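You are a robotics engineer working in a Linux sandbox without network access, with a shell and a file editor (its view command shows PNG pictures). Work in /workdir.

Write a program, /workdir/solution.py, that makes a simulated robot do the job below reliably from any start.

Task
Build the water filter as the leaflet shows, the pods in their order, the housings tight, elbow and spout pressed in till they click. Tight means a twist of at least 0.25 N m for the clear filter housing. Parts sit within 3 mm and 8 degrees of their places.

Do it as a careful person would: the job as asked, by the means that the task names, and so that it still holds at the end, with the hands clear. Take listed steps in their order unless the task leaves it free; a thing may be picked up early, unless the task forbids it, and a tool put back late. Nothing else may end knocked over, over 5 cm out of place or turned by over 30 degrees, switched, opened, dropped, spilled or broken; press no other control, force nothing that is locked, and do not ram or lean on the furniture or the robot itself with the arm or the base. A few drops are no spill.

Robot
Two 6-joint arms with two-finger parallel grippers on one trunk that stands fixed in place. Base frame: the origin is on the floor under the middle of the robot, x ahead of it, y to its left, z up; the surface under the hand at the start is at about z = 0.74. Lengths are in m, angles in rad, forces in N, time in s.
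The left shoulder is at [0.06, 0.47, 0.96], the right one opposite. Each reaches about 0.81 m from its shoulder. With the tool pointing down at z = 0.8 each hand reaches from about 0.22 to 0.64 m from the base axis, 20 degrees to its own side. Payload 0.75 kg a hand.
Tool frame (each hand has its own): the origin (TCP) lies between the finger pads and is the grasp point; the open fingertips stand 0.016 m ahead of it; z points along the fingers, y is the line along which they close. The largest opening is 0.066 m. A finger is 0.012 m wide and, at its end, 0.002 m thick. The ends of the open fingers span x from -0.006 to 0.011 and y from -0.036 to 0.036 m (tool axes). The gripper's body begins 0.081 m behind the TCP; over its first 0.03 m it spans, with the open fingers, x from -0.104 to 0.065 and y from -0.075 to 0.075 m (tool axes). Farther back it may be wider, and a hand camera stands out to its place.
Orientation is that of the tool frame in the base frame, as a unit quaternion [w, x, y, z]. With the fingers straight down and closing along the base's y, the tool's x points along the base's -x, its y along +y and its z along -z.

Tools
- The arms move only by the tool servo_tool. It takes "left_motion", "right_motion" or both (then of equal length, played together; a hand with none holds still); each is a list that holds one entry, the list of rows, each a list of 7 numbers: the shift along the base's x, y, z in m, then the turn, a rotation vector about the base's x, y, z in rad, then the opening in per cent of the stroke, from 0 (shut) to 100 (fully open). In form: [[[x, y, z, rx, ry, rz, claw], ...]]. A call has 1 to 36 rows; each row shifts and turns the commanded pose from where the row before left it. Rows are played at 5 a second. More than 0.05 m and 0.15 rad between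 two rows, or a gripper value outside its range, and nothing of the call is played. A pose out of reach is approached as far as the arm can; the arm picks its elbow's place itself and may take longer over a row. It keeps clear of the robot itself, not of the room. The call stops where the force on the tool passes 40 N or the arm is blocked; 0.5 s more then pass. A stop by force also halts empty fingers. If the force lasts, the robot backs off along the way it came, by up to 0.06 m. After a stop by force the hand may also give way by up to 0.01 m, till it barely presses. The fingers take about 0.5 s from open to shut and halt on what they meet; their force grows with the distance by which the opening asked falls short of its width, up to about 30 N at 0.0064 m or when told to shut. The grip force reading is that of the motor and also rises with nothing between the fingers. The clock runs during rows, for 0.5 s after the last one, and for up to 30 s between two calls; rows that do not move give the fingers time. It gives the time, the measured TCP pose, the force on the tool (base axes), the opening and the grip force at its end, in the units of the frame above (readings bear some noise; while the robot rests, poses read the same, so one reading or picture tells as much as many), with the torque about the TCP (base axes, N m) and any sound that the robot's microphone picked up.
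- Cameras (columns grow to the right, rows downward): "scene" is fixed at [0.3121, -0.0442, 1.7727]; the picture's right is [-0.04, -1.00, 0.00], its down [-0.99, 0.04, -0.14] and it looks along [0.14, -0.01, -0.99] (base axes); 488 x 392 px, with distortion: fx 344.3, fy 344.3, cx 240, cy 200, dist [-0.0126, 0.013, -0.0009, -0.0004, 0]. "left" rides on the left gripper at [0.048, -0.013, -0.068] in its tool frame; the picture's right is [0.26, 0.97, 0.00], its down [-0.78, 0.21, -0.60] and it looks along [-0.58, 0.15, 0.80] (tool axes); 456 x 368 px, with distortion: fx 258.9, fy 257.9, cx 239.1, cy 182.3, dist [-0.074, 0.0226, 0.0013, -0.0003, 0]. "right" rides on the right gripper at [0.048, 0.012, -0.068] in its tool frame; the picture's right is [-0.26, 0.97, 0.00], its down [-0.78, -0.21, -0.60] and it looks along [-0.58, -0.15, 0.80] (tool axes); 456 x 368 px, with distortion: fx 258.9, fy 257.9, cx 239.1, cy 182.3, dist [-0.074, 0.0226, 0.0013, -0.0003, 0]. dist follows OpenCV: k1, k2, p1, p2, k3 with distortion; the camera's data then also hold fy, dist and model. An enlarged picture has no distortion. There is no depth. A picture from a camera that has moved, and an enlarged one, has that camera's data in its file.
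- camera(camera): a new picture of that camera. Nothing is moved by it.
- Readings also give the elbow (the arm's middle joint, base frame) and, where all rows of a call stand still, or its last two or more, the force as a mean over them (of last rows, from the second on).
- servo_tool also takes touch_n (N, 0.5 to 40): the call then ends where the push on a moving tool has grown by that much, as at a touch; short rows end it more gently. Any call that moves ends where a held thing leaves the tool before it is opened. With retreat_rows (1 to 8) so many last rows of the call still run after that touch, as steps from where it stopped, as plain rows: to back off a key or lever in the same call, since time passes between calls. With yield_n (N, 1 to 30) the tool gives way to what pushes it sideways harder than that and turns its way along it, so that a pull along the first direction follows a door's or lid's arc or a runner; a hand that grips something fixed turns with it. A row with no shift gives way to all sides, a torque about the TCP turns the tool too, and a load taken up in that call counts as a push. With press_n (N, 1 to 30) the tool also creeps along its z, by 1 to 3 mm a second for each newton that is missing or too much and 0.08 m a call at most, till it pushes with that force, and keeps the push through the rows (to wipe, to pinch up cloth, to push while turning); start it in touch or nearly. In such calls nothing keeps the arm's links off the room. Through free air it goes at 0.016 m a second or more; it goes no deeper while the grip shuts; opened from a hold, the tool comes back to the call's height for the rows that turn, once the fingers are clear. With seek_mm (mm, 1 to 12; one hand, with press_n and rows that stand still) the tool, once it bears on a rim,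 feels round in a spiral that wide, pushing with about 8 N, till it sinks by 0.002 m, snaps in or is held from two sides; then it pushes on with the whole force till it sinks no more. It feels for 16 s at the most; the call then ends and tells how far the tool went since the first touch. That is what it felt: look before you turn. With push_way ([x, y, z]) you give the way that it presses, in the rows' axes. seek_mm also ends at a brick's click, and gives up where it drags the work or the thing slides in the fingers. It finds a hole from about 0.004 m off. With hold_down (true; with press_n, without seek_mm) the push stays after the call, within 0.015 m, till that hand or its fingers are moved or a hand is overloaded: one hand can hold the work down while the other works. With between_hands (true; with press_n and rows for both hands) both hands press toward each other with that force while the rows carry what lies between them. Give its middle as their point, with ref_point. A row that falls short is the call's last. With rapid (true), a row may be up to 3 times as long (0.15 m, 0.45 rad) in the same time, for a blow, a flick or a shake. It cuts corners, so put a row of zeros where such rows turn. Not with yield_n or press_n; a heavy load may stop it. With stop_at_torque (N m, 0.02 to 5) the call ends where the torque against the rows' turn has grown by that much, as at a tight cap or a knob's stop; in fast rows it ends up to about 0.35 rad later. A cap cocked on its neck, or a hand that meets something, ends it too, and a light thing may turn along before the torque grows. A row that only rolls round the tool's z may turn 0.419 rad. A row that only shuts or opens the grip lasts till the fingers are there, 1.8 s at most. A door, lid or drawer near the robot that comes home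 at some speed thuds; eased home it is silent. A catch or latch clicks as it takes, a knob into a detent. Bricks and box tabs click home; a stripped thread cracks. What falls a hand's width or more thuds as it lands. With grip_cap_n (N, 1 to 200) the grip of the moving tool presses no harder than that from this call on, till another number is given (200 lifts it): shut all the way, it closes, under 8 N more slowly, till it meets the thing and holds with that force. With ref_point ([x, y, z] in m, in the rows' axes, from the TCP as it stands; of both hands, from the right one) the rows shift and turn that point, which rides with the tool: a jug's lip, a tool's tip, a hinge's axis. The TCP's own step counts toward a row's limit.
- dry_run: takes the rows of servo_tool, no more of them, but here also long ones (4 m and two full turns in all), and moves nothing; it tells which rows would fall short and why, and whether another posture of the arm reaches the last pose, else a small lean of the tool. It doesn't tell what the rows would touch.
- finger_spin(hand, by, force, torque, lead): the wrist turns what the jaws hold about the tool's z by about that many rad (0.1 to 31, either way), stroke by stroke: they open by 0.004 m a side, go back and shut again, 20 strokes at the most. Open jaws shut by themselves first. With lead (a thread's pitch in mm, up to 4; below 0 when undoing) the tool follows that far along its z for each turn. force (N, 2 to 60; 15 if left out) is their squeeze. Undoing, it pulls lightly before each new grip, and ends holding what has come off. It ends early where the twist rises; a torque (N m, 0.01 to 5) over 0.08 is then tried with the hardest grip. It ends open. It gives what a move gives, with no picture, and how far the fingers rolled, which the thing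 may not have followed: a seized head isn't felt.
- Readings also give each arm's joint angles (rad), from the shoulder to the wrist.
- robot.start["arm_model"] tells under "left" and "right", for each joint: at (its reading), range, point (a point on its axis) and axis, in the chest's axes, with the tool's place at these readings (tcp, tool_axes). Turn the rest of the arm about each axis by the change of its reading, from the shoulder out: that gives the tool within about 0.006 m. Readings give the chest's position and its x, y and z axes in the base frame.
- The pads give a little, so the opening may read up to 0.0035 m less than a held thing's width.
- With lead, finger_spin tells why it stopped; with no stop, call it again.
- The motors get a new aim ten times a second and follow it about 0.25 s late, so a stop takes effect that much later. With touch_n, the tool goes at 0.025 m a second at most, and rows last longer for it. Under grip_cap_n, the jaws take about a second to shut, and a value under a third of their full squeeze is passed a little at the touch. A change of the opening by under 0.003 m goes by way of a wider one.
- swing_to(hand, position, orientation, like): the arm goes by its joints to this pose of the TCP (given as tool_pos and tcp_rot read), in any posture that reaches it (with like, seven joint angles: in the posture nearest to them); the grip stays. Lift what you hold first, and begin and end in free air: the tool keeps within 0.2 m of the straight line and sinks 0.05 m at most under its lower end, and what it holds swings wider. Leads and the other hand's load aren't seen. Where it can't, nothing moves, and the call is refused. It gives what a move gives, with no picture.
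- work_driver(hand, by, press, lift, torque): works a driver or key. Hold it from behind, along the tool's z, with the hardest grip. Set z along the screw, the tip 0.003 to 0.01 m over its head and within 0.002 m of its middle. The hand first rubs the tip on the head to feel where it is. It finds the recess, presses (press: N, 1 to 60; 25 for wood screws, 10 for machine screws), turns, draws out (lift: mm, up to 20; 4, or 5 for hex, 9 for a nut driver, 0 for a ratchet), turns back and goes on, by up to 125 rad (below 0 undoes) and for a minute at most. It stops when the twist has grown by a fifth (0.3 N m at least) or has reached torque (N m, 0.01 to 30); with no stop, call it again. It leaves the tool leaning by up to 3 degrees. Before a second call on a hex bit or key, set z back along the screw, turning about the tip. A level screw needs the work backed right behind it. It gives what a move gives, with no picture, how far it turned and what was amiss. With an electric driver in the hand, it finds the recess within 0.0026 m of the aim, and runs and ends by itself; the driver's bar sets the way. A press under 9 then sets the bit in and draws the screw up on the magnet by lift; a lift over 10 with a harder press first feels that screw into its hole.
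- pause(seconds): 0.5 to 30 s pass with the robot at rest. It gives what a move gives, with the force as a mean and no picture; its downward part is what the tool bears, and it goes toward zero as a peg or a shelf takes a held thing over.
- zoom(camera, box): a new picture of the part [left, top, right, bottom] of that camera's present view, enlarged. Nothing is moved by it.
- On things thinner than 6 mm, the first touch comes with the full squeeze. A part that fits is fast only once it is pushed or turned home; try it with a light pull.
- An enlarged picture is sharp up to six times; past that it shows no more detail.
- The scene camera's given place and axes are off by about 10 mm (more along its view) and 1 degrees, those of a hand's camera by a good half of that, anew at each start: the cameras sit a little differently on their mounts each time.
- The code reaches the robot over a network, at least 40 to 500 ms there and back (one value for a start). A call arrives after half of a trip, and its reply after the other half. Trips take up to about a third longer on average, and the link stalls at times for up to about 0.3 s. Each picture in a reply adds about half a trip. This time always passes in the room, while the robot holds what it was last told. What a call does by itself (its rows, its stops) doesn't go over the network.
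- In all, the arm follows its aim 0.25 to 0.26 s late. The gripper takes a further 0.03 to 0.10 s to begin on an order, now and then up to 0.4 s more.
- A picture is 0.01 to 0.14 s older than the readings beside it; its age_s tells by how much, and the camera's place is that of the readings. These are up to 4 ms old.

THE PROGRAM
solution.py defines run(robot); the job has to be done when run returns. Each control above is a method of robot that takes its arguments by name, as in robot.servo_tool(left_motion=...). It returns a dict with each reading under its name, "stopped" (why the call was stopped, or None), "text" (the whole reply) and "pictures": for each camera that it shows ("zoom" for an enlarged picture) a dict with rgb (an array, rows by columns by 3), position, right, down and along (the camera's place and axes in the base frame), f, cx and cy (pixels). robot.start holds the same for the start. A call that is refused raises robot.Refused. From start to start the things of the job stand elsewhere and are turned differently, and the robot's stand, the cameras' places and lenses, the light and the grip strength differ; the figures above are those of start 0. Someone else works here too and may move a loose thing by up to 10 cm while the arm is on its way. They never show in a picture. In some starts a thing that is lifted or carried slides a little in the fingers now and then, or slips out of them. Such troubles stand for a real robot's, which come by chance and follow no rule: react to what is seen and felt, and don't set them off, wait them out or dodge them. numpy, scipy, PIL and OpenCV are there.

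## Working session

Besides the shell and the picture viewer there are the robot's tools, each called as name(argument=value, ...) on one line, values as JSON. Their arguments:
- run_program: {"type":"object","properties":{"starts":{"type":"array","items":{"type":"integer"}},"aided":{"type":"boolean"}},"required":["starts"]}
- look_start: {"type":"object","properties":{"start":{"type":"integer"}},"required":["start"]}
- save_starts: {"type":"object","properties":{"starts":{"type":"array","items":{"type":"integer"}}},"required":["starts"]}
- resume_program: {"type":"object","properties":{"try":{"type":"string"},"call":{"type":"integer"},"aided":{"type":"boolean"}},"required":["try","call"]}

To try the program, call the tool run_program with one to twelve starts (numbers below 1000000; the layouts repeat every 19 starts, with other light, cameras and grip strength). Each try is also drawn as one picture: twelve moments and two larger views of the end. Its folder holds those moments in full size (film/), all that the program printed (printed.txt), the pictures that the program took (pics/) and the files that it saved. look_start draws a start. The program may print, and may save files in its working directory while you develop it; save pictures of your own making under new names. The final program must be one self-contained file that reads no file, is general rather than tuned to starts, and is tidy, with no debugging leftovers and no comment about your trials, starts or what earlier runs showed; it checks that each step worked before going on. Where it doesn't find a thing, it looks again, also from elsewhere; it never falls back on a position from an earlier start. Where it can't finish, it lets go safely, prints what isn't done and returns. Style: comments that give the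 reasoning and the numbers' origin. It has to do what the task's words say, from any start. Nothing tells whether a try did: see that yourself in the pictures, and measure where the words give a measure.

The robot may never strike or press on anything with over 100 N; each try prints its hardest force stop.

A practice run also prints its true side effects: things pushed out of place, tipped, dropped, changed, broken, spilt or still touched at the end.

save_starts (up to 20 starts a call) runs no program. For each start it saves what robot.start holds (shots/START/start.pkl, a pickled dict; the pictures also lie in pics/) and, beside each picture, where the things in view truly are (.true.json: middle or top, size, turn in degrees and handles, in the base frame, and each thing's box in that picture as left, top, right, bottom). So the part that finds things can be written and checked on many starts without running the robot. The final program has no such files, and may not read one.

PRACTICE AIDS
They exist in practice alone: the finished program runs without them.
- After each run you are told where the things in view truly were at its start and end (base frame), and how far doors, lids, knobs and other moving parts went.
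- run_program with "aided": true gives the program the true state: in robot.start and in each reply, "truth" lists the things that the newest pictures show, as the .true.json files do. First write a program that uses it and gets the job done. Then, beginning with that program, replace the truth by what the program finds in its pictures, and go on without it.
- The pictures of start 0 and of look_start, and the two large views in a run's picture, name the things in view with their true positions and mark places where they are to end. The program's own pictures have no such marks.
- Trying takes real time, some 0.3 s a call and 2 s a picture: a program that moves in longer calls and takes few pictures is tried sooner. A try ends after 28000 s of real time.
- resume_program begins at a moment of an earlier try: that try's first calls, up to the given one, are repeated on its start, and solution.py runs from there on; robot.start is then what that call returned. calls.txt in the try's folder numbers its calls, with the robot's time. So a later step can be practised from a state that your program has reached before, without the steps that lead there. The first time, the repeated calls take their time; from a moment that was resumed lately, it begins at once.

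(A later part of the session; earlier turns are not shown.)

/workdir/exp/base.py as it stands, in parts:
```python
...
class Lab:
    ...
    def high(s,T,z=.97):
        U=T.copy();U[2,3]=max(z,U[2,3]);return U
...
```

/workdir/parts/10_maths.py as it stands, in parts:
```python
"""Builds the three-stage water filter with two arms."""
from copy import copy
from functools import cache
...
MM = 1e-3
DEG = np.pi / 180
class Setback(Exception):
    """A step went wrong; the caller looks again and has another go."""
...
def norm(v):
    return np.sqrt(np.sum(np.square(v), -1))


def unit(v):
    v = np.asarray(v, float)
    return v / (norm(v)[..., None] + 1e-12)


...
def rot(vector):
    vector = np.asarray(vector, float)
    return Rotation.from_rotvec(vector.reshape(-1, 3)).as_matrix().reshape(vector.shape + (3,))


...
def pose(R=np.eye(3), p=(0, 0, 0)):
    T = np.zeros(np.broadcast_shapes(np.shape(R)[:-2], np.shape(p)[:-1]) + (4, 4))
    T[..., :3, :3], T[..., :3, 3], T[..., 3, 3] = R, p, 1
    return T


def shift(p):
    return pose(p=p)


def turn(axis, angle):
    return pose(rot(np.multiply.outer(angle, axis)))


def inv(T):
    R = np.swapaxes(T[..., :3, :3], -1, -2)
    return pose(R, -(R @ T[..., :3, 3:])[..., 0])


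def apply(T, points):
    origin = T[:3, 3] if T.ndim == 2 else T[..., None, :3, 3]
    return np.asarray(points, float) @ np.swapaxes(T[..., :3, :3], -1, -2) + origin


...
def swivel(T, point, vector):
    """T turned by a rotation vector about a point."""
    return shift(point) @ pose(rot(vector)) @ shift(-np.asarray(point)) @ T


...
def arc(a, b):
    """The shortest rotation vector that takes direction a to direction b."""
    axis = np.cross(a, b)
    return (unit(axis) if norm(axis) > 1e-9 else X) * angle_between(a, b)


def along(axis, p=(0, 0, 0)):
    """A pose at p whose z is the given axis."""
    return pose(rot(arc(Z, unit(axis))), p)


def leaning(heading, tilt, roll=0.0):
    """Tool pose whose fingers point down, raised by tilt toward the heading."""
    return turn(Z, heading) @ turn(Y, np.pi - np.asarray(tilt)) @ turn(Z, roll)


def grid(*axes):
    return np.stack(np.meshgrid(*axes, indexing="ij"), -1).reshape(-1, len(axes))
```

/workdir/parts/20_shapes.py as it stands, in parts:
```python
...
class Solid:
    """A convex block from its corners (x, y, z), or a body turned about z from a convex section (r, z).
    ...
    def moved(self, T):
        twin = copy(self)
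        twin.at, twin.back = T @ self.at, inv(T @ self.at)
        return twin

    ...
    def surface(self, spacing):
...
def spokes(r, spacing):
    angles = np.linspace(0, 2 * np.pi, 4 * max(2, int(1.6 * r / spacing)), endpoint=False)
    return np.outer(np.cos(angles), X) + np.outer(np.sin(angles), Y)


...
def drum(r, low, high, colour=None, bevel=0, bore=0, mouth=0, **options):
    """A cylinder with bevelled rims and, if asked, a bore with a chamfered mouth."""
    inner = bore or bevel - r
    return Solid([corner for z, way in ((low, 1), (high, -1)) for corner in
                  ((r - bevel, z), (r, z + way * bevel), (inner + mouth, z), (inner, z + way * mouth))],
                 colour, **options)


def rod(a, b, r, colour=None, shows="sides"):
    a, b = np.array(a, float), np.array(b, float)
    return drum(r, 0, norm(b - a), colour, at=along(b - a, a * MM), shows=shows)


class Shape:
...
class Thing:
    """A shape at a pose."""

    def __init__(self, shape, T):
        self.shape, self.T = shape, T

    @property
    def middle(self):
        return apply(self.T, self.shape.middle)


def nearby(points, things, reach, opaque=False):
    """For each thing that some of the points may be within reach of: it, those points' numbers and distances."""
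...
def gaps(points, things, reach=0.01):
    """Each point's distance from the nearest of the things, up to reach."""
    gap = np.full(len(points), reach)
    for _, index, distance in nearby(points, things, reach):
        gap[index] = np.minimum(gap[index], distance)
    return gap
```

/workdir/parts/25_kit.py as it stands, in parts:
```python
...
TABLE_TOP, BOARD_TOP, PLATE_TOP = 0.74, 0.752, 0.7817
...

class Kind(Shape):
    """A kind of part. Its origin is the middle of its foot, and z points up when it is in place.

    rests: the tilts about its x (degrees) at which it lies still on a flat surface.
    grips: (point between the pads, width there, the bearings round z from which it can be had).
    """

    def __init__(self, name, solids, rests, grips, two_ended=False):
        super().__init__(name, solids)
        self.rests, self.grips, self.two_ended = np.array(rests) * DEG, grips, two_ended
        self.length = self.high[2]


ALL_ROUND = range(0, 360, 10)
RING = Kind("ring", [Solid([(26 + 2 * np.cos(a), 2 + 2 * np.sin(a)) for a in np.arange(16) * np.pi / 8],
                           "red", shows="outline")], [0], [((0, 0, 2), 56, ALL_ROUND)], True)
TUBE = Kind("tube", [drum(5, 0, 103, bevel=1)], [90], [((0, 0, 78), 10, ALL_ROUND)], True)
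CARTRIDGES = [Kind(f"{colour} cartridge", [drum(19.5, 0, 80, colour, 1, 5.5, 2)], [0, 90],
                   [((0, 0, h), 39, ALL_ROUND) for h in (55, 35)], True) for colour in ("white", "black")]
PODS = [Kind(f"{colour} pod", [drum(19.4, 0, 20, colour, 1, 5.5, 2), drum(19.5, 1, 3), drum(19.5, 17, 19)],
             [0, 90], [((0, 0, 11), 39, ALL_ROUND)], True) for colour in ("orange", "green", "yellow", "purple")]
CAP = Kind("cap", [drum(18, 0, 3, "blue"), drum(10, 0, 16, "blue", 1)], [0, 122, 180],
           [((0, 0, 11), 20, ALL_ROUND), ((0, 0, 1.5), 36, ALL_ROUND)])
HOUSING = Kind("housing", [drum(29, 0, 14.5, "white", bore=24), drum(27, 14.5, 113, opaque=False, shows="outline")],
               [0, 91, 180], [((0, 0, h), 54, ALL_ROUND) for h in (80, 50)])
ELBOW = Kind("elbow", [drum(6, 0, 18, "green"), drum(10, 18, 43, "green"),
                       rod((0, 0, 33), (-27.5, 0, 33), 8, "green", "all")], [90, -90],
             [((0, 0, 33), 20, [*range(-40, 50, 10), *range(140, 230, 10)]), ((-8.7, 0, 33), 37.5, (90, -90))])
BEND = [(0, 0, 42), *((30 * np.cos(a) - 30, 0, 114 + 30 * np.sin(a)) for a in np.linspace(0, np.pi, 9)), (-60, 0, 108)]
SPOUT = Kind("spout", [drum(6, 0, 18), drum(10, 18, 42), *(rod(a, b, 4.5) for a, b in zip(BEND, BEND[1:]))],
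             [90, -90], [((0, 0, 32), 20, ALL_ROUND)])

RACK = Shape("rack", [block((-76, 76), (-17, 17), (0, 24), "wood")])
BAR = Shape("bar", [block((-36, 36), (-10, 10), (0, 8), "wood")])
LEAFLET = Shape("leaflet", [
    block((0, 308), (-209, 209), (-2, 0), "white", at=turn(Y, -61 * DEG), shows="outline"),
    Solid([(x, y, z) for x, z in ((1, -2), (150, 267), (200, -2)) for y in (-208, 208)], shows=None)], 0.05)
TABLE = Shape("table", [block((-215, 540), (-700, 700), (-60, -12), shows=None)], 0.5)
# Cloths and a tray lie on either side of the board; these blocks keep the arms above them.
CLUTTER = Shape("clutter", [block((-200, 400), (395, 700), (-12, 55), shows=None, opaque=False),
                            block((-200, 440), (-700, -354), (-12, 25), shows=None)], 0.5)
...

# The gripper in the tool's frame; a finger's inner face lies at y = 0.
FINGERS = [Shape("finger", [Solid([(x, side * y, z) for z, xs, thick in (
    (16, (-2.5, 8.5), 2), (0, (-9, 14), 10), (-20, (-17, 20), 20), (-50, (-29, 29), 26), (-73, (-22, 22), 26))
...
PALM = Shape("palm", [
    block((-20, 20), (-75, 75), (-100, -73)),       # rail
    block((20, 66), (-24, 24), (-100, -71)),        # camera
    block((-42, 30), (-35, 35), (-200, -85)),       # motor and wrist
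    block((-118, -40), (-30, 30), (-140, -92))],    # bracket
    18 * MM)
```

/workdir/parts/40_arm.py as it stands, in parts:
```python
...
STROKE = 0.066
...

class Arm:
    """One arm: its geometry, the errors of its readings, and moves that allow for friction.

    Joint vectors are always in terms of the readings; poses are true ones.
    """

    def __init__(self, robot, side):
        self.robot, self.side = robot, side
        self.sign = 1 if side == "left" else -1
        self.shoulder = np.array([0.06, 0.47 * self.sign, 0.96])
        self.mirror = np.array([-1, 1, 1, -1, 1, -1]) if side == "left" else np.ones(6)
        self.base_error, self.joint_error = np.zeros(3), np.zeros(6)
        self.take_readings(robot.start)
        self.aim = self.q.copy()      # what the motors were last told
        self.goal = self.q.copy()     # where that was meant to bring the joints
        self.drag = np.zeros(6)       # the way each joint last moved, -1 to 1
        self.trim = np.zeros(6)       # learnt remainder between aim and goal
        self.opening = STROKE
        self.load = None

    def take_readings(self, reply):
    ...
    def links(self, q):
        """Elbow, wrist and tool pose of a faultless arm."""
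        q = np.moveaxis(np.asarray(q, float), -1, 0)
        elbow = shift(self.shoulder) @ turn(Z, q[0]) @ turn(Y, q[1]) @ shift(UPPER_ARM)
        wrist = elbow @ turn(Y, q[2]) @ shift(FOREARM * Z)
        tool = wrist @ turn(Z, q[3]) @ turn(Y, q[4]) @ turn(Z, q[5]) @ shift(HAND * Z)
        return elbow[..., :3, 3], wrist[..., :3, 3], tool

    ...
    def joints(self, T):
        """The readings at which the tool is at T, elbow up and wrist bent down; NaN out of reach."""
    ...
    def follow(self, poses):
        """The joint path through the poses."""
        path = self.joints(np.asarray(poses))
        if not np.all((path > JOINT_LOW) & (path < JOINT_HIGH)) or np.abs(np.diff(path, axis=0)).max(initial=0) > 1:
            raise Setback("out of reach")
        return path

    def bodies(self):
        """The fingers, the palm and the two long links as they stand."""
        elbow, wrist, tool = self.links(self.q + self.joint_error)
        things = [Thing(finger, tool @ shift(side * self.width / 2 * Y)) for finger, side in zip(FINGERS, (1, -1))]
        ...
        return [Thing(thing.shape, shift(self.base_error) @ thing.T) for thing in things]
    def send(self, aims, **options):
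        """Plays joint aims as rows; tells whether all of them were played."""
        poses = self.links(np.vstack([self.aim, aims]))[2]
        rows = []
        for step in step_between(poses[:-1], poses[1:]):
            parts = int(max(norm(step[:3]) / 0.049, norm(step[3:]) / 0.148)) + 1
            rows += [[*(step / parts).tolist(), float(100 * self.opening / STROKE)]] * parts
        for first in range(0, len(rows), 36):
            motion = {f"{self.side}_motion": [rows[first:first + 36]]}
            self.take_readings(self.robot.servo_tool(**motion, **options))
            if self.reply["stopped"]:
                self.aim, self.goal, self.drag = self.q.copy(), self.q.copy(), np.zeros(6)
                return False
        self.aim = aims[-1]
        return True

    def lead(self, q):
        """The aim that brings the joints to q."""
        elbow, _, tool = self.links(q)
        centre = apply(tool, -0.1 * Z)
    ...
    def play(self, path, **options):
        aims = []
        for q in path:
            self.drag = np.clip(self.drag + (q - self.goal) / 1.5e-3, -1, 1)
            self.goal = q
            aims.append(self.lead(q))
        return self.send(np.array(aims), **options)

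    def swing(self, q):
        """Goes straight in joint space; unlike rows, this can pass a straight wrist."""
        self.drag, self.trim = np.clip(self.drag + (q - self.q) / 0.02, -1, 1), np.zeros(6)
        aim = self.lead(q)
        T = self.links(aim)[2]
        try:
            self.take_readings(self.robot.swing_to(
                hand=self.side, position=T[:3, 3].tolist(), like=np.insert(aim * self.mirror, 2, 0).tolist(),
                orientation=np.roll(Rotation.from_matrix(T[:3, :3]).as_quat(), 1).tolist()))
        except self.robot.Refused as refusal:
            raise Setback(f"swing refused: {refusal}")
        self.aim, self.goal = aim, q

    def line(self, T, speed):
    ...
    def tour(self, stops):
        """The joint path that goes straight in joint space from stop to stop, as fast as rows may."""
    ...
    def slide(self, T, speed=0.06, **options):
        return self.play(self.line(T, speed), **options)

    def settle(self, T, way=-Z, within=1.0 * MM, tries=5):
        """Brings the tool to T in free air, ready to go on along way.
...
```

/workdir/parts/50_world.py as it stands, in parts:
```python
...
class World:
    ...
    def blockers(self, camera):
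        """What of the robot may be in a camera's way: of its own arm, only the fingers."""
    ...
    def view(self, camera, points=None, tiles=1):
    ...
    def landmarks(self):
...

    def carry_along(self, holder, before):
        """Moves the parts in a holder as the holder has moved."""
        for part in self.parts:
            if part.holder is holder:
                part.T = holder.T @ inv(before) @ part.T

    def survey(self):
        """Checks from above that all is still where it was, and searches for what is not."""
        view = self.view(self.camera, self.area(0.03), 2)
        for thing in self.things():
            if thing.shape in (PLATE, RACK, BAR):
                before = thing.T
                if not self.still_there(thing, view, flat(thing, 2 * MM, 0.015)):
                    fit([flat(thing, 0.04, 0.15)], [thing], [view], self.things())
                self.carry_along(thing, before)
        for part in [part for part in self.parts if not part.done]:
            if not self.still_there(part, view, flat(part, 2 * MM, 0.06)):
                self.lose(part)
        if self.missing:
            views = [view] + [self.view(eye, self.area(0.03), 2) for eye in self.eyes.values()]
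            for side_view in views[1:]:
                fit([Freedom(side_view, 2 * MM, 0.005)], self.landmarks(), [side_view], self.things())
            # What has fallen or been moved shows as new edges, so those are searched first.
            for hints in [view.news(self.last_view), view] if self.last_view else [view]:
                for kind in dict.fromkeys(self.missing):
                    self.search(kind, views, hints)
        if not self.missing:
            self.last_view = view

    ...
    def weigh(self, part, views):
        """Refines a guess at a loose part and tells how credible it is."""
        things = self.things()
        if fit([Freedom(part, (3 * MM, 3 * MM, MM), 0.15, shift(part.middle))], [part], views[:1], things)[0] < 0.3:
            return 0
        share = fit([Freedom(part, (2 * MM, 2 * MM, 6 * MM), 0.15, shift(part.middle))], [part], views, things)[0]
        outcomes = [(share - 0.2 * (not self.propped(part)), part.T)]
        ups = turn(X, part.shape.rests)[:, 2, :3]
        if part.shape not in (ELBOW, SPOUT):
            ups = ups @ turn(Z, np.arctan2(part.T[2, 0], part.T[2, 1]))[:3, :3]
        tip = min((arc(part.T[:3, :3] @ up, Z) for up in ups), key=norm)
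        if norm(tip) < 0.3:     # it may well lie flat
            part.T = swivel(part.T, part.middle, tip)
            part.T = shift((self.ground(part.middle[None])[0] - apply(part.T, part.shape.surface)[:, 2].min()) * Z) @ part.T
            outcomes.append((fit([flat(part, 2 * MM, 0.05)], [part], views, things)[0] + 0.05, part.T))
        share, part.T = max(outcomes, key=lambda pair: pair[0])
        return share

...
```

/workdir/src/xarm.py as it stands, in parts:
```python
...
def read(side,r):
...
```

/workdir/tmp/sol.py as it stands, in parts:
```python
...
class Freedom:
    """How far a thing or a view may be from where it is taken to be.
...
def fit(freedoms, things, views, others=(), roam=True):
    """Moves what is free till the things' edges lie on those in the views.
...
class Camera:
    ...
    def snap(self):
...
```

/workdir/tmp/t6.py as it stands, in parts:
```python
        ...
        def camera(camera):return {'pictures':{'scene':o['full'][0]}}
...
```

```bash
cd /workdir && python - <<'E'
p='parts/25_kit.py';s=open(p).read()
a=s.index('class Kind(');b=s.index('RACK = Shape')
s=s[:a]+'''class Kind(Shape):
    """A kind of part. Its origin is the middle of its foot, and z points up when it is in place.

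    rests: the tilts about its x (degrees) at which it lies still on a flat surface.
    grips: see Grip, the better ones first.
    """

    def __init__(self, name, solids, rests, grips, two_ended=False, pointed=False):
        super().__init__(name, solids)
        self.rests, self.grips, self.two_ended, self.pointed = np.array(rests) * DEG, grips, two_ended, pointed
        self.length = self.high[2]
        self.anchor = solids[0].surface(4 * MM).mean(0)    # the spot that pictures tell best


# Where the pads take a part: the height on its axis, its width there, how far ahead of the
# TCP that spot lies (the fingers end at 16), the bearings round the axis that the hand can
# come from, and how far the spot is off the axis.
Grip = namedtuple("Grip", "height width ahead bearings aside", defaults=(range(0, 360, 10), 0))

RING = Kind("ring", [Solid([(26 + 2 * np.cos(a), 2 + 2 * np.sin(a)) for a in np.arange(16) * np.pi / 8],
                           "red", shows="outline")], [0], [Grip(2, 56, 11.5), Grip(2.6, 56, 14.5)], two_ended=True)
TUBE = Kind("tube", [drum(5, 0, 103, bevel=1)], [90], [Grip(76, 10, 7), Grip(70, 10, 14.5)], two_ended=True)
CARTRIDGES = [Kind(f"{colour} cartridge", [drum(19.5, 0, 80, colour, 1, 5.5, 2)], [0, 90],
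                   [Grip(60, 39, 8), Grip(40, 39, 9)], two_ended=True) for colour in ("white", "black")]
PODS = [Kind(f"{colour} pod", [drum(19.4, 0, 20, colour, 1, 5.5, 2), drum(19.5, 1, 3), drum(19.5, 17, 19)], [0, 90],
             [Grip(12, 39, 10), Grip(13, 39, 13)], two_ended=True) for colour in ("orange", "green", "yellow", "purple")]
CAP = Kind("cap", [drum(10, 0, 16, "blue", 1), drum(18, 0, 3, "blue")], [0, 122, 180],
           [Grip(11.5, 20, 12), Grip(1.5, 36, 12)])
HOUSING = Kind("housing", [drum(29, 0, 14.5, "white", 0.5, 24),
                           drum(26.8, 12, 113, bevel=2, opaque=False, shows="outline")],
               [0, 91, 180], [Grip(84, 55, 8), Grip(52, 55, 8)])
ELBOW = Kind("elbow", [Solid([(-8, 18), (10, 18), (10, 41), (8, 43), (-8, 43)], "green"), drum(6, 0, 18, "green"),
                       drum(8, 0, 27, "green", 1, 4, at=along(-X, 33.5 * MM * Z))], [90, -90],
             [Grip(33, 20, 9, [*range(-30, 40, 10), *range(150, 220, 10)]), Grip(33.5, 37, 12, (90, -90), -8.5)],
             pointed=True)
BEND = [(0, 0, 42), *((28.5 * np.cos(a) - 28.5, 0, 115 + 28.5 * np.sin(a)) for a in np.linspace(0, np.pi, 9)),
        (-57, 0, 108)]
SPOUT = Kind("spout", [drum(10, 18, 42), drum(6, 0, 18), *(rod(a, b, 4.5) for a, b in zip(BEND, BEND[1:]))],
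             [92, -92], [Grip(31, 20, 9), Grip(31, 20, 12)], pointed=True)

'''+s[b:]
a=s.index('FINGERS = [');b=s.index('PALM = ')
s=s[:a]+'''FINGER = ((16, (-2.5, 8.5), 2), (0, (-9, 14), 10), (-20, (-17, 20), 19), (-50, (-29, 29), 26), (-73, (-22, 22), 26))
FINGERS = [Shape("finger", [Solid([corner for z, xs, thick in FINGER for x in xs for corner in (
    (x, side * 0.05 * (16 - z), z), (0.8 * x, side * thick, z))])], 10 * MM) for side in (1, -1)]
'''+s[b:]
s=s.replace("a finger's inner face lies at y = 0.","a finger is given as z, span in x and thickness, its tip at y = 0.")
open(p,'w').write(s)
p='parts/20_shapes.py';s=open(p).read()
s=s.replace('def rod(a, b, r, colour=None, shows="sides"):','def rod(a, b, r):').replace('norm(b - a), colour, at=along(b - a, a * MM), shows=shows)','norm(b - a), at=along(b - a, a * MM), shows="sides")')
open(p,'w').write(s)
p='parts/10_maths.py';s=open(p).read()
s=s.replace('from copy','from collections import namedtuple\nfrom copy')
open(p,'w').write(s)
p='parts/50_world.py';s=open(p).read()
s=s.replace('0.15, shift(part.middle))','0.15, shift(part.anchor))').replace('swivel(part.T, part.middle, tip)','swivel(part.T, part.anchor, tip)').replace('part.shape not in (ELBOW, SPOUT)','not part.shape.pointed')
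s=s.replace('''    @property
    def tilt(self):''','''    @property
    def anchor(self):
        return apply(self.T, self.shape.anchor)

    @property
    def tilt(self):''')
s=s.replace('''    def carry_along(self, holder, before):
        """Moves the parts in a holder as the holder has moved."""
        for part in self.parts:
            if part.holder is holder:''','''    def carry_along(self, holder, before, but=()):
        """Moves the parts in a holder as the holder has moved."""
        for part in self.parts:
            if part.holder is holder and part not in but:''')
s=s.replace('''                before = thing.T
                if not''','''                before = thing.T
                if thing is self.plate:     # a hand's camera leaves it with that arm's small errors
                    thing.T = swivel(shift((PLATE_TOP - before[2, 3]) * Z) @ before, before[:3, 3], arc(before[:3, 2], Z))
                if not''')
open(p,'w').write(s)

p='parts/40_arm.py';s=open(p).read()
s=s.replace('''        """Plays joint aims as rows; tells whether all of them were played."""''','''        """Plays joint aims as rows."""''')
s=s.replace('''                self.aim, self.goal, self.drag = self.q.copy(), self.q.copy(), np.zeros(6)
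                return False
        self.aim = aims[-1]
        return True
''','''                break
        self.aim = aims[-1]
        if self.reply["stopped"] or np.abs(self.q - self.aim).max() > 0.25:
            self.aim, self.goal, self.drag, self.adrift = self.q.copy(), self.q.copy(), np.zeros(6), True
            raise Stopped(f"the {self.side} arm stopped: {self.reply['stopped'] or 'it fell short'}")
''')
s=s.replace('''        self.load = None
''','''        self.adrift = True            # rows are relative, so after a stop the aim is known only roughly
''').replace('self.aim, self.goal = aim, q\n','self.aim, self.goal, self.adrift = aim, q, False\n')
s=s.replace('''        """Goes straight in joint space; unlike rows, this can pass a straight wrist."""''','''        """Goes to q by an absolute order, which makes the aim known again."""''')
s=s.replace('return self.send(','self.send(').replace('return self.play(','self.play(')
s=s.replace('class Arm:','class Stopped(Setback):\n    """The robot ended a move early."""\n\n\nclass Arm:')
open(p,'w').write(s)
E
cat > parts/60_planning.py <<'E'
# ---------------------------------------------------------------- planning
# Postures are kept off the joints' ends, off a straight elbow and off a straight wrist,
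# where the arm follows its orders badly.
EASY_LOW = np.array([-2.0, -1.2, 0.47, -2.85, 0.25, -2.85])
EASY_HIGH = np.array([2.0, 1.15, 2.8, 2.85, 2.08, 2.85])
PAD = 3 * MM * X     # the fingertips' middle is this far off the tool's axis


class Grasps:
    """Ways to hold a part, as tool poses in its frame. Runs of `alike` differ only by a turn about its axis."""

    def __init__(self, kind, poses, widths, costs):
        self.poses, self.widths, self.costs = poses, widths, costs
        self.alike = 1 if kind.pointed else 36
        self.openings = np.minimum(widths + 0.018, STROKE)
        # How far back the hand must be for its fingertips to clear the part by 2 cm.
        x, _, z = np.moveaxis(apply(inv(poses), kind.surface[::3]), -1, 0)
        self.backs = np.maximum(0.036 - np.where(np.abs(x) < 0.025, z, 0).min(1), 0.04)


@cache
def all_grasps(kind):
    pitches = np.r_[-150:-60:10, -60:70:7.5, 70:190:10] * DEG
    poses, widths, costs = [], [], []
    for rank, grip in enumerate(kind.grips):
        pitch, bearing = grid(pitches, np.array(grip.bearings) * DEG).T
        poses.append(shift(MM * (grip.height * Z + grip.aside * X)) @ leaning(bearing, pitch)
                     @ shift(-PAD - grip.ahead * MM * Z))
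        widths += [grip.width * MM] * len(pitch)
        costs += [1.5 * rank] * len(pitch)
    return Grasps(kind, np.concatenate(poses), np.array(widths), np.array(costs))


def present_grasps(kind, hold, width):
    """The one grasp that a hand has, with all the turns about the part's axis that change nothing."""
    turns = turn(Z, np.arange(1 if kind.pointed else 36) * 10 * DEG)
    return Grasps(kind, turns @ inv(hold), np.full(len(turns), width), np.zeros(len(turns)))


def finger_points(openings):
    return np.concatenate([finger.surface + side * np.reshape(openings, (-1, 1, 1)) / 2 * Y
                           for finger, side in zip(FINGERS, (1, -1))], 1)


def arm_points(arm, q, openings):
    """For each posture, points on the fingers, the palm and the underside of the forearm."""
    elbow, wrist, tool = arm.links(q + arm.joint_error)
    forearm = np.linspace(wrist, elbow, 12, axis=1)[:, :8, None] + 0.035 * unit(spokes(1, 1)[::2] - Z)
    return arm.base_error + np.concatenate(
        [apply(tool, finger_points(openings)), apply(tool, PALM.surface), forearm.reshape(len(q), -1, 3)], 1)


class Site:
    """A pose at which an arm is to take up or set down a part, with the cost of each grasp there.

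    The open hand comes and goes along its fingers; the loaded one straight up or down, by rise.
    """

    def __init__(self, arm, part, rise, grasps, obstacles, extra=0.0):
        self.arm, self.part, self.rise, self.grasps, self.obstacles = arm, part, rise, grasps, obstacles
        self.cost, self.checked = np.full(len(grasps.poses), np.inf), np.zeros(len(grasps.poses), bool)
        index = np.flatnonzero(grasps.poses[:, :3, 2] @ part.T[2, :3] < -np.cos(70 * DEG))
        tools = self.stops(index)
        q = arm.joints(tools)
        easy = np.all((q > EASY_LOW) & (q < EASY_HIGH) & (np.abs(q - q[0]) < 1), (0, 2))
        index, q, tool = index[easy], q[:, easy], tools[0, easy]
        self.cost[index] = (
            extra + grasps.costs[index]
            + ((np.arccos(np.minimum(-tool[:, 2, 2], 1)) - 28 * DEG) / (28 * DEG)) ** 2
            + 3 * np.clip(tool[:, 2, 0] + 0.3, 0, 1)     # the camera sees best from below the fingers
            + 2 * np.abs(tool[:, 2, 1])                  # fingers side by side disturb a part least
            + 10 * np.clip(0.95 - q[..., 2].min(0), 0, 1) ** 2 + 10 * np.clip(0.6 - q[..., 4].min(0), 0, 1) ** 2
            + 0.15 * (q[0, :, 3] ** 2 + q[0, :, 5] ** 2))

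    def stops(self, index):
        """The tool's poses: at the part, drawn back, and lifted."""
        at = self.part.T @ self.grasps.poses[index]
        return np.stack([at, at @ shift(-np.multiply.outer(self.grasps.backs[index], Z)), shift(self.rise * Z) @ at])

    def check(self, index):
        """Adds to these grasps' costs for each thing that the arm comes near."""
        at, back, lifted = self.stops(index)
        q = self.arm.joints(np.concatenate([at, (at + back) / 2, back, (at + lifted) / 2, lifted]))
        points = arm_points(self.arm, q, np.tile(self.grasps.openings[index], 5)).reshape(5, len(index), -1, 3)
        # The fingertips may all but touch; the farther back, the more room is asked.
        margin = np.minimum(0.06 * (0.016 - apply(inv(at[0]), points[0, 0])[:, 2]), 6 * MM) - 0.3 * MM
        for cloud, things in ((points, self.obstacles), (points[:3], [self.part])):
            for _, near, distance in nearby(cloud.reshape(-1, 3), things, 0.018):
                room = np.full(len(index), 1.0)
                np.minimum.at(room, near // len(margin) % len(index), distance - margin[near % len(margin)])
                self.cost[index] += np.where(room > 0, 2.5 * np.exp(-np.abs(room) / (4 * MM)), np.inf)
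        shut = apply(at, finger_points(self.grasps.widths[index] + 2 * MM))
        self.cost[index[gaps(shut.reshape(-1, 3), [self.part]).reshape(len(index), -1).min(1) < 0]] = np.inf
        self.checked[index] = True


Move = namedtuple("Move", "cost sites choices")
NO_MOVE = Move(np.inf, (), ())


def best_move(sites, limit=np.inf, rigid=False):
    """The cheapest grasp that serves at all the sites; unless rigid, a round part may end turned any way.

    Looking for collisions is the dear part, so it is done only for the grasps that are in the lead.
    """
    alike = 1 if rigid else sites[0].grasps.alike
    while True:
        tables = [site.cost.reshape(-1, alike) for site in sites]
        total = sum(table.min(1) for table in tables)
        row = total.argmin()
        if total[row] >= limit:
            return NO_MOVE
        choices = [row * alike + table[row].argmin() for table in tables]
        if all(site.checked[k] for site, k in zip(sites, choices)):
            return Move(total[row], sites, choices)
        for site, table, k in zip(sites, tables, choices):
            if not site.checked[k]:
                open_ = np.flatnonzero(~site.checked & np.isfinite(site.cost + np.repeat(total, alike)))
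                promise = site.cost[open_] + total[open_ // alike] - table.min(1)[open_ // alike]
                site.check(open_[np.argsort(promise)[:24]])
                break


def best_of(options):
    """The best move over several lists of sites."""
    best = NO_MOVE
    for sites in options:
        best = min(best, best_move(sites, best.cost), key=lambda move: move.cost)
    return best


def raised(arm, q, height):
    """The posture with the tool lifted to that height, and drawn in as far as the arm's reach demands."""
    T = arm.tool(q)
    T[2, 3] = max(T[2, 3], height)
    for posture in arm.joints(shift(np.outer(np.arange(0, 0.12, 0.01), unit((arm.shoulder - T[:3, 3]) * (1 - Z)))) @ T):
        if np.all((posture > EASY_LOW - 0.1) & (posture < EASY_HIGH + 0.06) & (np.abs(posture - q) < 1.5)):
            return posture
    return q - (T[2, 3] - arm.tool(q)[2, 3]) / norm(T[:2, 3] - arm.shoulder[:2]) * np.eye(6)[1]


def route(arm, q, obstacles, load):
    """Stops on a way to q that clears the obstacles: up, across and down, no higher than need be."""
    ways, ends = [], arm.tool(np.array([arm.goal, q]))[:, :3, 3]
    for height in (0, 0.86, 0.9, 0.94, 0.98, 1.02, 1.07):
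        stops = [raised(arm, arm.goal, height), raised(arm, q, height), q]
        stops = [stop for stop, other in zip(stops, (arm.goal, q)) if norm(stop - other) > 0.02] + [q]
        path = np.vstack([np.linspace(a, b, int(norm(b - a) / 0.045) + 2) for a, b in zip([arm.goal, *stops], stops)])
        tools = arm.tool(path)
        points = np.concatenate([arm_points(arm, path, max(arm.opening, arm.width)), apply(tools, load)], 1)
        room = gaps(points.reshape(-1, 3), obstacles, 0.025).reshape(len(path), -1).min(1)
        # On the way 25 mm are wanted; near its ends, no more than can be had there.
        wanted = np.minimum((room[[0, -1], None] + 0.25 * norm(tools[:, :3, 3] - ends[:, None])).min(0), 0.025)
        ways.append((np.max(wanted - room), room.min() - min(room[0], room[-1], 3 * MM), stops))
        if ways[-1][0] < 4 * MM:
            break
    _, worst, stops = min(ways, key=lambda way: way[0])
    if worst < -2 * MM:
        raise Setback("no free way")
    return stops
E
cat > parts/70_hand.py <<'E'
# ---------------------------------------------------------------- what one hand can do
# For the calibration: bearing from the shoulder (degrees outward), reach, height,
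# the spot along the plate that is looked at, and the roll. They spread all six joints.
OUTLOOKS = ((-10, 0.47, 0.98, 0.09, -25), (-30, 0.33, 1.03, 0.06, 25), (-45, 0.48, 1.03, 0.04, 50),
            (-65, 0.5, 0.99, 0.0, 15), (-55, 0.36, 0.99, 0.06, -30), (-38, 0.54, 0.98, 0.09, -40),
            (-22, 0.54, 0.98, 0.11, -55), (-28, 0.52, 0.97, 0.06, 0), (-10, 0.52, 1.0, 0.09, 15))
HOVER = 7 * MM


class Hand:
    def __init__(self, world, arm):
        self.world, self.arm, self.eye = world, arm, world.eyes[arm]
        self.other = next(eye for eye in world.eyes.values() if eye is not self.eye)
        self.part = self.hold = None    # what it holds, and that thing's pose in the tool's frame

    def obstacles(self, *but):
        return self.world.things(self.part, *but) + self.other.arm.bodies()

    def travel(self, q):
        load = apply(self.hold, self.part.shape.surface) if self.part else np.zeros((0, 3))
        self.arm.play(self.arm.tour(route(self.arm, q, self.obstacles(), load)))

    def park(self):
        """Stands out of the scene camera's way, with the plate in view between the open fingers."""
        arm, plate = self.arm, self.world.plate
        place = np.array([0.34, 0.5 * arm.sign - 0.04, 1.0])
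        x, y, _ = (plate.T[:3, 3] if plate else 0.55 * X) - place
        q = arm.joints(shift(place) @ leaning(np.arctan2(y, x), 42 * DEG))
        arm.opening = STROKE
        if plate and norm(q - arm.goal) > 0.1:
            self.travel(q)
        if arm.adrift:
            arm.swing(q)
        arm.trim = np.zeros(6)

    def calibrate(self):
        arm, world, shots = self.arm, self.world, []
        for bearing, reach, height, aside, roll in OUTLOOKS:
            place = arm.shoulder * (1 - Z) + apply(turn(Z, bearing * DEG * arm.sign), reach * X) + height * Z
            x, y, z = apply(world.plate.T, aside * arm.sign * Y) - place
            tilt = np.arctan2(np.hypot(x, y), -z) - 14 * DEG
            arm.play(arm.tour(arm.follow([shift(place) @ leaning(np.arctan2(y, x), tilt, roll * DEG * arm.sign)])))
            shots.append((arm.q, self.eye.snap(), world.blockers(self.eye)))
        if self.eye.calibrate(shots, world.landmarks(), world.things()) > 2:
            raise Setback(f"the {arm.side} arm's pictures disagree")

    # -- looking

    def views(self, *points):
        """This hand's view, and if points are given the other hand's enlarged view of them."""
        views = [self.world.view(self.eye)]
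        if points:
            views.append(self.world.view(self.other, np.vstack([p + 0.04 * grid(*[(-1, 1)] * 3) for p in points])))
        return views

    def study(self, views, *freedoms, plate=False):
        """Fits the free things, and if asked the plate, to the views; gives the first one's share."""
        world, things = self.world, [freedom.subject for freedom in freedoms]
        before, more = world.plate.T, [Freedom(view, MM, 0.004) for view in views[1:]]
        if plate:
            more.insert(0, Freedom(world.plate, 2 * MM, (0.004, 0.004, 0.012)))
        shares = fit(more + list(freedoms), things + [world.plate] * plate, views, world.things())
        world.carry_along(world.plate, before, things)
        return shares[0]

    def slippage(self, scale=1):
        """How the held part may have moved: along the pads, and about the line between them."""
        tool = self.arm.tool()
        self.part.T = tool @ self.hold
        return Freedom(self.part, scale * np.array([2, 0.8, 2]) * MM, scale * np.array([0.02, 0.06, 0.03]),
                       tool @ shift(PAD + 0.01 * Z))

    def study_load(self, views, *freedoms, plate=False):
        if self.study(views, self.slippage(), *freedoms, plate=plate) < 0.5:
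            if self.study(views, self.slippage(4)) < 0.33:
                raise Setback(f"the {self.part.shape.name} is not as it was taken")
        self.hold = inv(self.arm.tool()) @ self.part.T

    # -- taking up and letting go

    def reach_for(self, part, site, choice):
        """Brings the open fingers round the part, correcting by the hand's camera."""
        arm = self.arm
        arm.opening, site.part = site.grasps.openings[choice], part
        self.travel(arm.follow([site.stops(choice)[1]])[0])
        lies_flat = np.abs(np.abs(part.shape.rests) - part.tilt).min() < 0.01 or part.holder
        expected = part.T
        for _ in range(3):
            back = site.stops(choice)[1]
            arm.settle(back, back[:3, 2], 1.3 * MM, 3)
            spot, part.T = site.stops(choice)[0][:3, 3], expected
            freedom = Freedom(part, 3 * MM, (0.015, 0.015, 0.08) if lies_flat else 0.1, shift(part.anchor))
            if self.study(self.views(), freedom) < 0.38:
                part.T = expected
                raise Setback(f"the {part.shape.name} is not where it was")
            if norm(site.stops(choice)[0][:3, 3] - spot) < 2.2 * MM:
                break
        self.advance(site.stops(choice)[0])

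    def advance(self, T, speed=0.07):
        """Slides to T, and makes up for what the arm stays short."""
        arm = self.arm
        way = unit((T - arm.tool(arm.goal))[:3, 3])
        arm.slide(T, speed)
        short = (T - arm.tool())[:3, 3] @ way
        if short > 1.3 * MM:
            arm.slide(shift(min(short, 4 * MM) * way) @ T)

    def grasp(self, part, width):
        arm = self.arm
        arm.grip(0)
        if not -4.5 * MM < arm.width - width < 2.5 * MM:     # the pads give, so the opening reads less
            raise Setback(f"the fingers did not get the {part.shape.name}")
        self.part, self.hold = part, inv(arm.tool()) @ part.T

    def pick(self, part, site, choice):
        self.reach_for(part, site, choice)
        self.grasp(part, site.grasps.widths[choice])
        part.holder = None
        self.arm.slide(shift(site.rise * Z) @ self.arm.tool(self.arm.goal))
        self.study_load(self.views())

    def release(self, holder=None):
        """Takes any push off the part, opens and draws back; then looks where it has come to rest."""
        arm, part = self.arm, self.part
        grasp = present_grasps(part.shape, self.hold, arm.width)
        tool = arm.tool()
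        part.T, part.holder = tool @ self.hold, holder
        if norm((arm.tool(arm.goal) - tool)[:3, 3]) > 3 * MM:
            arm.slide(tool)
        arm.grip(grasp.openings[0])
        self.part = None
        arm.slide(arm.tool(arm.goal) @ shift(-grasp.backs[0] * Z), 0.08)
        if holder is self.world.plate:
            return self.study(self.views(part.anchor), Freedom(part, 2.5 * MM, 0.06, shift(part.anchor)), plate=True)
        return self.study(self.views(), Freedom(part, 4 * MM, 0.08, shift(part.anchor)))

    def upright_at(self, T):
        """The tool pose that has the held part at T, up to a turn about the axis of a round one."""
        if not self.part.shape.pointed:
            now = self.arm.tool(self.arm.goal) @ self.hold
            T = pose(rot(arc(now[:3, 2], T[:3, 2])) @ now[:3, :3], T[:3, 3])
        return T @ inv(self.hold)

    def set_down(self, site, choice):
        self.travel(self.arm.follow([site.stops(choice)[2]])[0])
        at = site.stops(choice)[0]
        self.arm.settle(shift(0.012 * Z) @ at, within=2 * MM, tries=2)
        self.advance(shift(-MM * Z) @ at, 0.03)
        self.release()

    # -- putting into place

    def insert(self, seat, site, choice):
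        """Lowers the held part onto its seat, still holding it."""
        arm, part = self.arm, self.part
        self.travel(arm.follow([site.stops(choice)[2]])[0])
        for _ in range(4):
            self.line_up(seat)
            depth = min(seat.depth - seat.drop, 9 * MM)
            self.advance(self.upright_at(shift(-depth * Z) @ seat.mouth(part.T)), 0.035)
            if self.entered(seat, depth):
                break
            arm.slide(shift(0.018 * Z) @ arm.tool(arm.goal))
        else:
            raise Setback(f"the {part.shape.name} does not go in")
        if seat.depth - seat.drop > depth:
            self.advance(self.upright_at(shift(seat.drop * Z) @ seat.foot(part.T)), 0.05)

    def line_up(self, seat):
        """Holds the part just over the mouth, by what both hands' cameras see of the two."""
        arm, part = self.arm, self.part
        for attempt in range(5):
            freedoms = [seat.lean()] if seat.tube else []
            self.study_load(self.views(seat.mouth()[:3, 3], seat.foot()[:3, 3], (arm.tool() @ self.hold)[:3, 3]),
                            *freedoms, plate=True)
            miss = (part.T - seat.mouth())[:3, 3]
            if attempt and norm(miss[:2]) < (0.9 + 0.25 * attempt) * MM and part.tilt < 3 * DEG and miss[2] > MM:
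                return
            arm.settle(self.upright_at(shift(HOVER * Z) @ seat.mouth(part.T)), tries=4)

    def entered(self, seat, depth):
        """Whether the part has passed the mouth; if it sits on the rim, it is first stirred a little."""
        arm, part = self.arm, self.part

        def inside():
            return (seat.mouth() - arm.tool() @ self.hold)[2, 3] > depth - 4 * MM
        if not inside():
            centre = arm.tool(arm.goal)
            arm.play(arm.follow([*(shift(2.5 * MM * spokes(1, 0.5)) @ centre), centre]))
        self.study_load(self.views(seat.mouth()[:3, 3]), plate=True)
        return inside() and part.tilt < 9 * DEG and norm((part.T - seat.mouth())[:2, 3]) < 6 * MM

    def twist(self, angle, about, step=0.12, **options):
        """Turns the tool about the upright line through a point, step radians a row."""
        start = self.arm.tool(self.arm.goal)
        rows = int(abs(angle) / step) + 2
        self.arm.play(self.arm.follow(swivel(start, about, np.outer(np.arange(1, rows + 1) / rows, angle * Z))), **options)
E
```

```text
(no output)
```

```bash
cd /workdir && grep -h "^F\|pull\|hover" runs/018_start0/log.txt | cut -c1-200; cut -c1-420 runs/012_start0/log.txt | sed -n '5,8p'; grep -h -i "stop" runs/0*/log.txt | cut -c1-500 | sort -u -k1,1 | head -5; ls runs/019_start2/film | head -20
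```

```text
hover t 145.3 miss [0. 0. 0. 0. 0. 0.] w 18.6 F [0.7 0.1 2. ] M [-11.   9.  -4.] 
F0 t 157.1 miss [-1.   0.2  2.7  0.   2.9  4.3] w 18.6 F [-0.4 -0.2  3.2] M [-6.  3. -8.] 
F3 t 158.3 miss [-1.1 -0.2  2.4 -0.1  2.   3.9] w 18.6 F [ 0.5 -0.3  3.9] M [  4. -12.  -1.] 
F6 t 159.6 miss [-0.8 -0.1  1.9 -1.6  1.4  4.6] w 18.6 F [3.8 2.9 6. ] M [-7.  7. -4.]  heard: snap
F9 t 160.7 miss [-0.5 -0.1  1.8 -2.4  1.2  2.7] w 18.6 F [2.6 1.8 8.8] M [ -5. -14.  -8.] 
F12 t 162.0 miss [-0.5 -0.2  1.8 -2.3  1.1  2. ] w 18.6 F [ 4.9  2.7 10.7] M [  1. -12.   3.] 
F15 t 163.1 miss [-0.3 -0.3  1.8 -2.8  0.3  1.5] w 18.6 F [ 5.7  3.6 14.2] M [ 0. -1. -7.] 
F18 t 164.3 miss [-1.3 -0.5  0.8 -2.8  5.3 -3.7] w 18.6 F [ 4.9  2.4 14.3] M [ 24. -22.   2.] 
F22 t 165.5 miss [ -3.   -1.2  -2.6 -11.1  13.   -1.8] w 18.6 F [ 5.8  3.8 15.7] M [ 27. -21.   3.] 
F26 t 166.7 miss [ -4.5  -1.6  -5.7 -15.7  16.7  -6.3] w 18.6 F [ 7.4  5.4 18.6] M [ 22.  -1. -19.]  heard: pop
F0 t 168.1 miss [ -4.8  -1.1  -6.  -13.   17.4  -1.9] w 18.6 F [-0.9 -0.6 -1.1] M [1. 0. 0.] 
pull t 169.3 miss [-4.1 -0.5 -5.2 -6.8 16.4  3.7] w 18.6 F [-2.6 -2.4 -4.6] M [-20.  15.  -8.] 
4 30 lag 6 Mz 0.07  | 4 20 lag 2 Mz 0.09  | 4 10 lag 7 Mz 0.08  | 4 0 lag 13 Mz 0.11  | 4 -10 lag 8 Mz 0.15  | 4 -20 lag 7 Mz 0.11  | 
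5 30 lag 1 Mz 0.09  | 5 20 lag -1 Mz 0.10  | 5 10 lag 1 Mz 0.11  | 5 0 lag 6 Mz 0.07  | 5 -10 lag 6 Mz 0.11  | 5 -20 lag 11 Mz 0.15  | 
6 30 lag 2 Mz 0.18  | 6 20 lag 12 Mz 0.58  | 6 10 lag 19 Mz 0.69  | 6 0 lag 13 Mz 0.50  | 6 -10 lag 31 Mz 0.92  | 6 -20 lag 21 Mz 0.78  | 
7 30 lag 13 Mz 0.52  | 7 20 lag 13 Mz 0.87  | 7 10 lag -2 Mz 0.68  | 7 0 lag -4 Mz 0.64  | 7 -10 lag -1 Mz 0.46  | 7 -20 lag 3 Mz 0.84  | 
0 10 t 211.5 miss [-1.  -0.6  0.  -5.8 -8.9 12.1] w 54.9 F [ 10.4 -12.3   0.8] M [-6. 15.  7.]  stops so far: 6
1 10 t 221.8 miss [-4.8  1.4 -3.9 10.2  4.3  5.1] w 54.3 F [ 6.  -7.5  2.7] M [23. 22.  7.]  stops so far: 6
10 10 t 319.4 miss [-3.8  1.7 -3.5 10.1  9.5  2.8] w 55.1 F [ 8.1 -9.   0.5] M [ 7. 21.  7.]  stops so far: 6
11 10 t 330.4 miss [-4.3  1.9 -3.1 12.4 10.  -3.3] w 54.9 F [ 5.2 -8.1  1.3] M [28.  0.  6.]  stops so far: 6
12 10 t 341.4 miss [-3.7  1.9 -3.4 12.9  8.9 -7.8] w 54.7 F [ 6.1 -8.6  1.2] M [33. -3.  8.]  stops so far: 6
00_0s.png
01_6s.png
02_6s.png
03_17s.png
04_22s.png
05_28s.png
06_35s.png
07_41s.png
08_47s.png
09_61s.png
10_69s.png
11_69s.png
```

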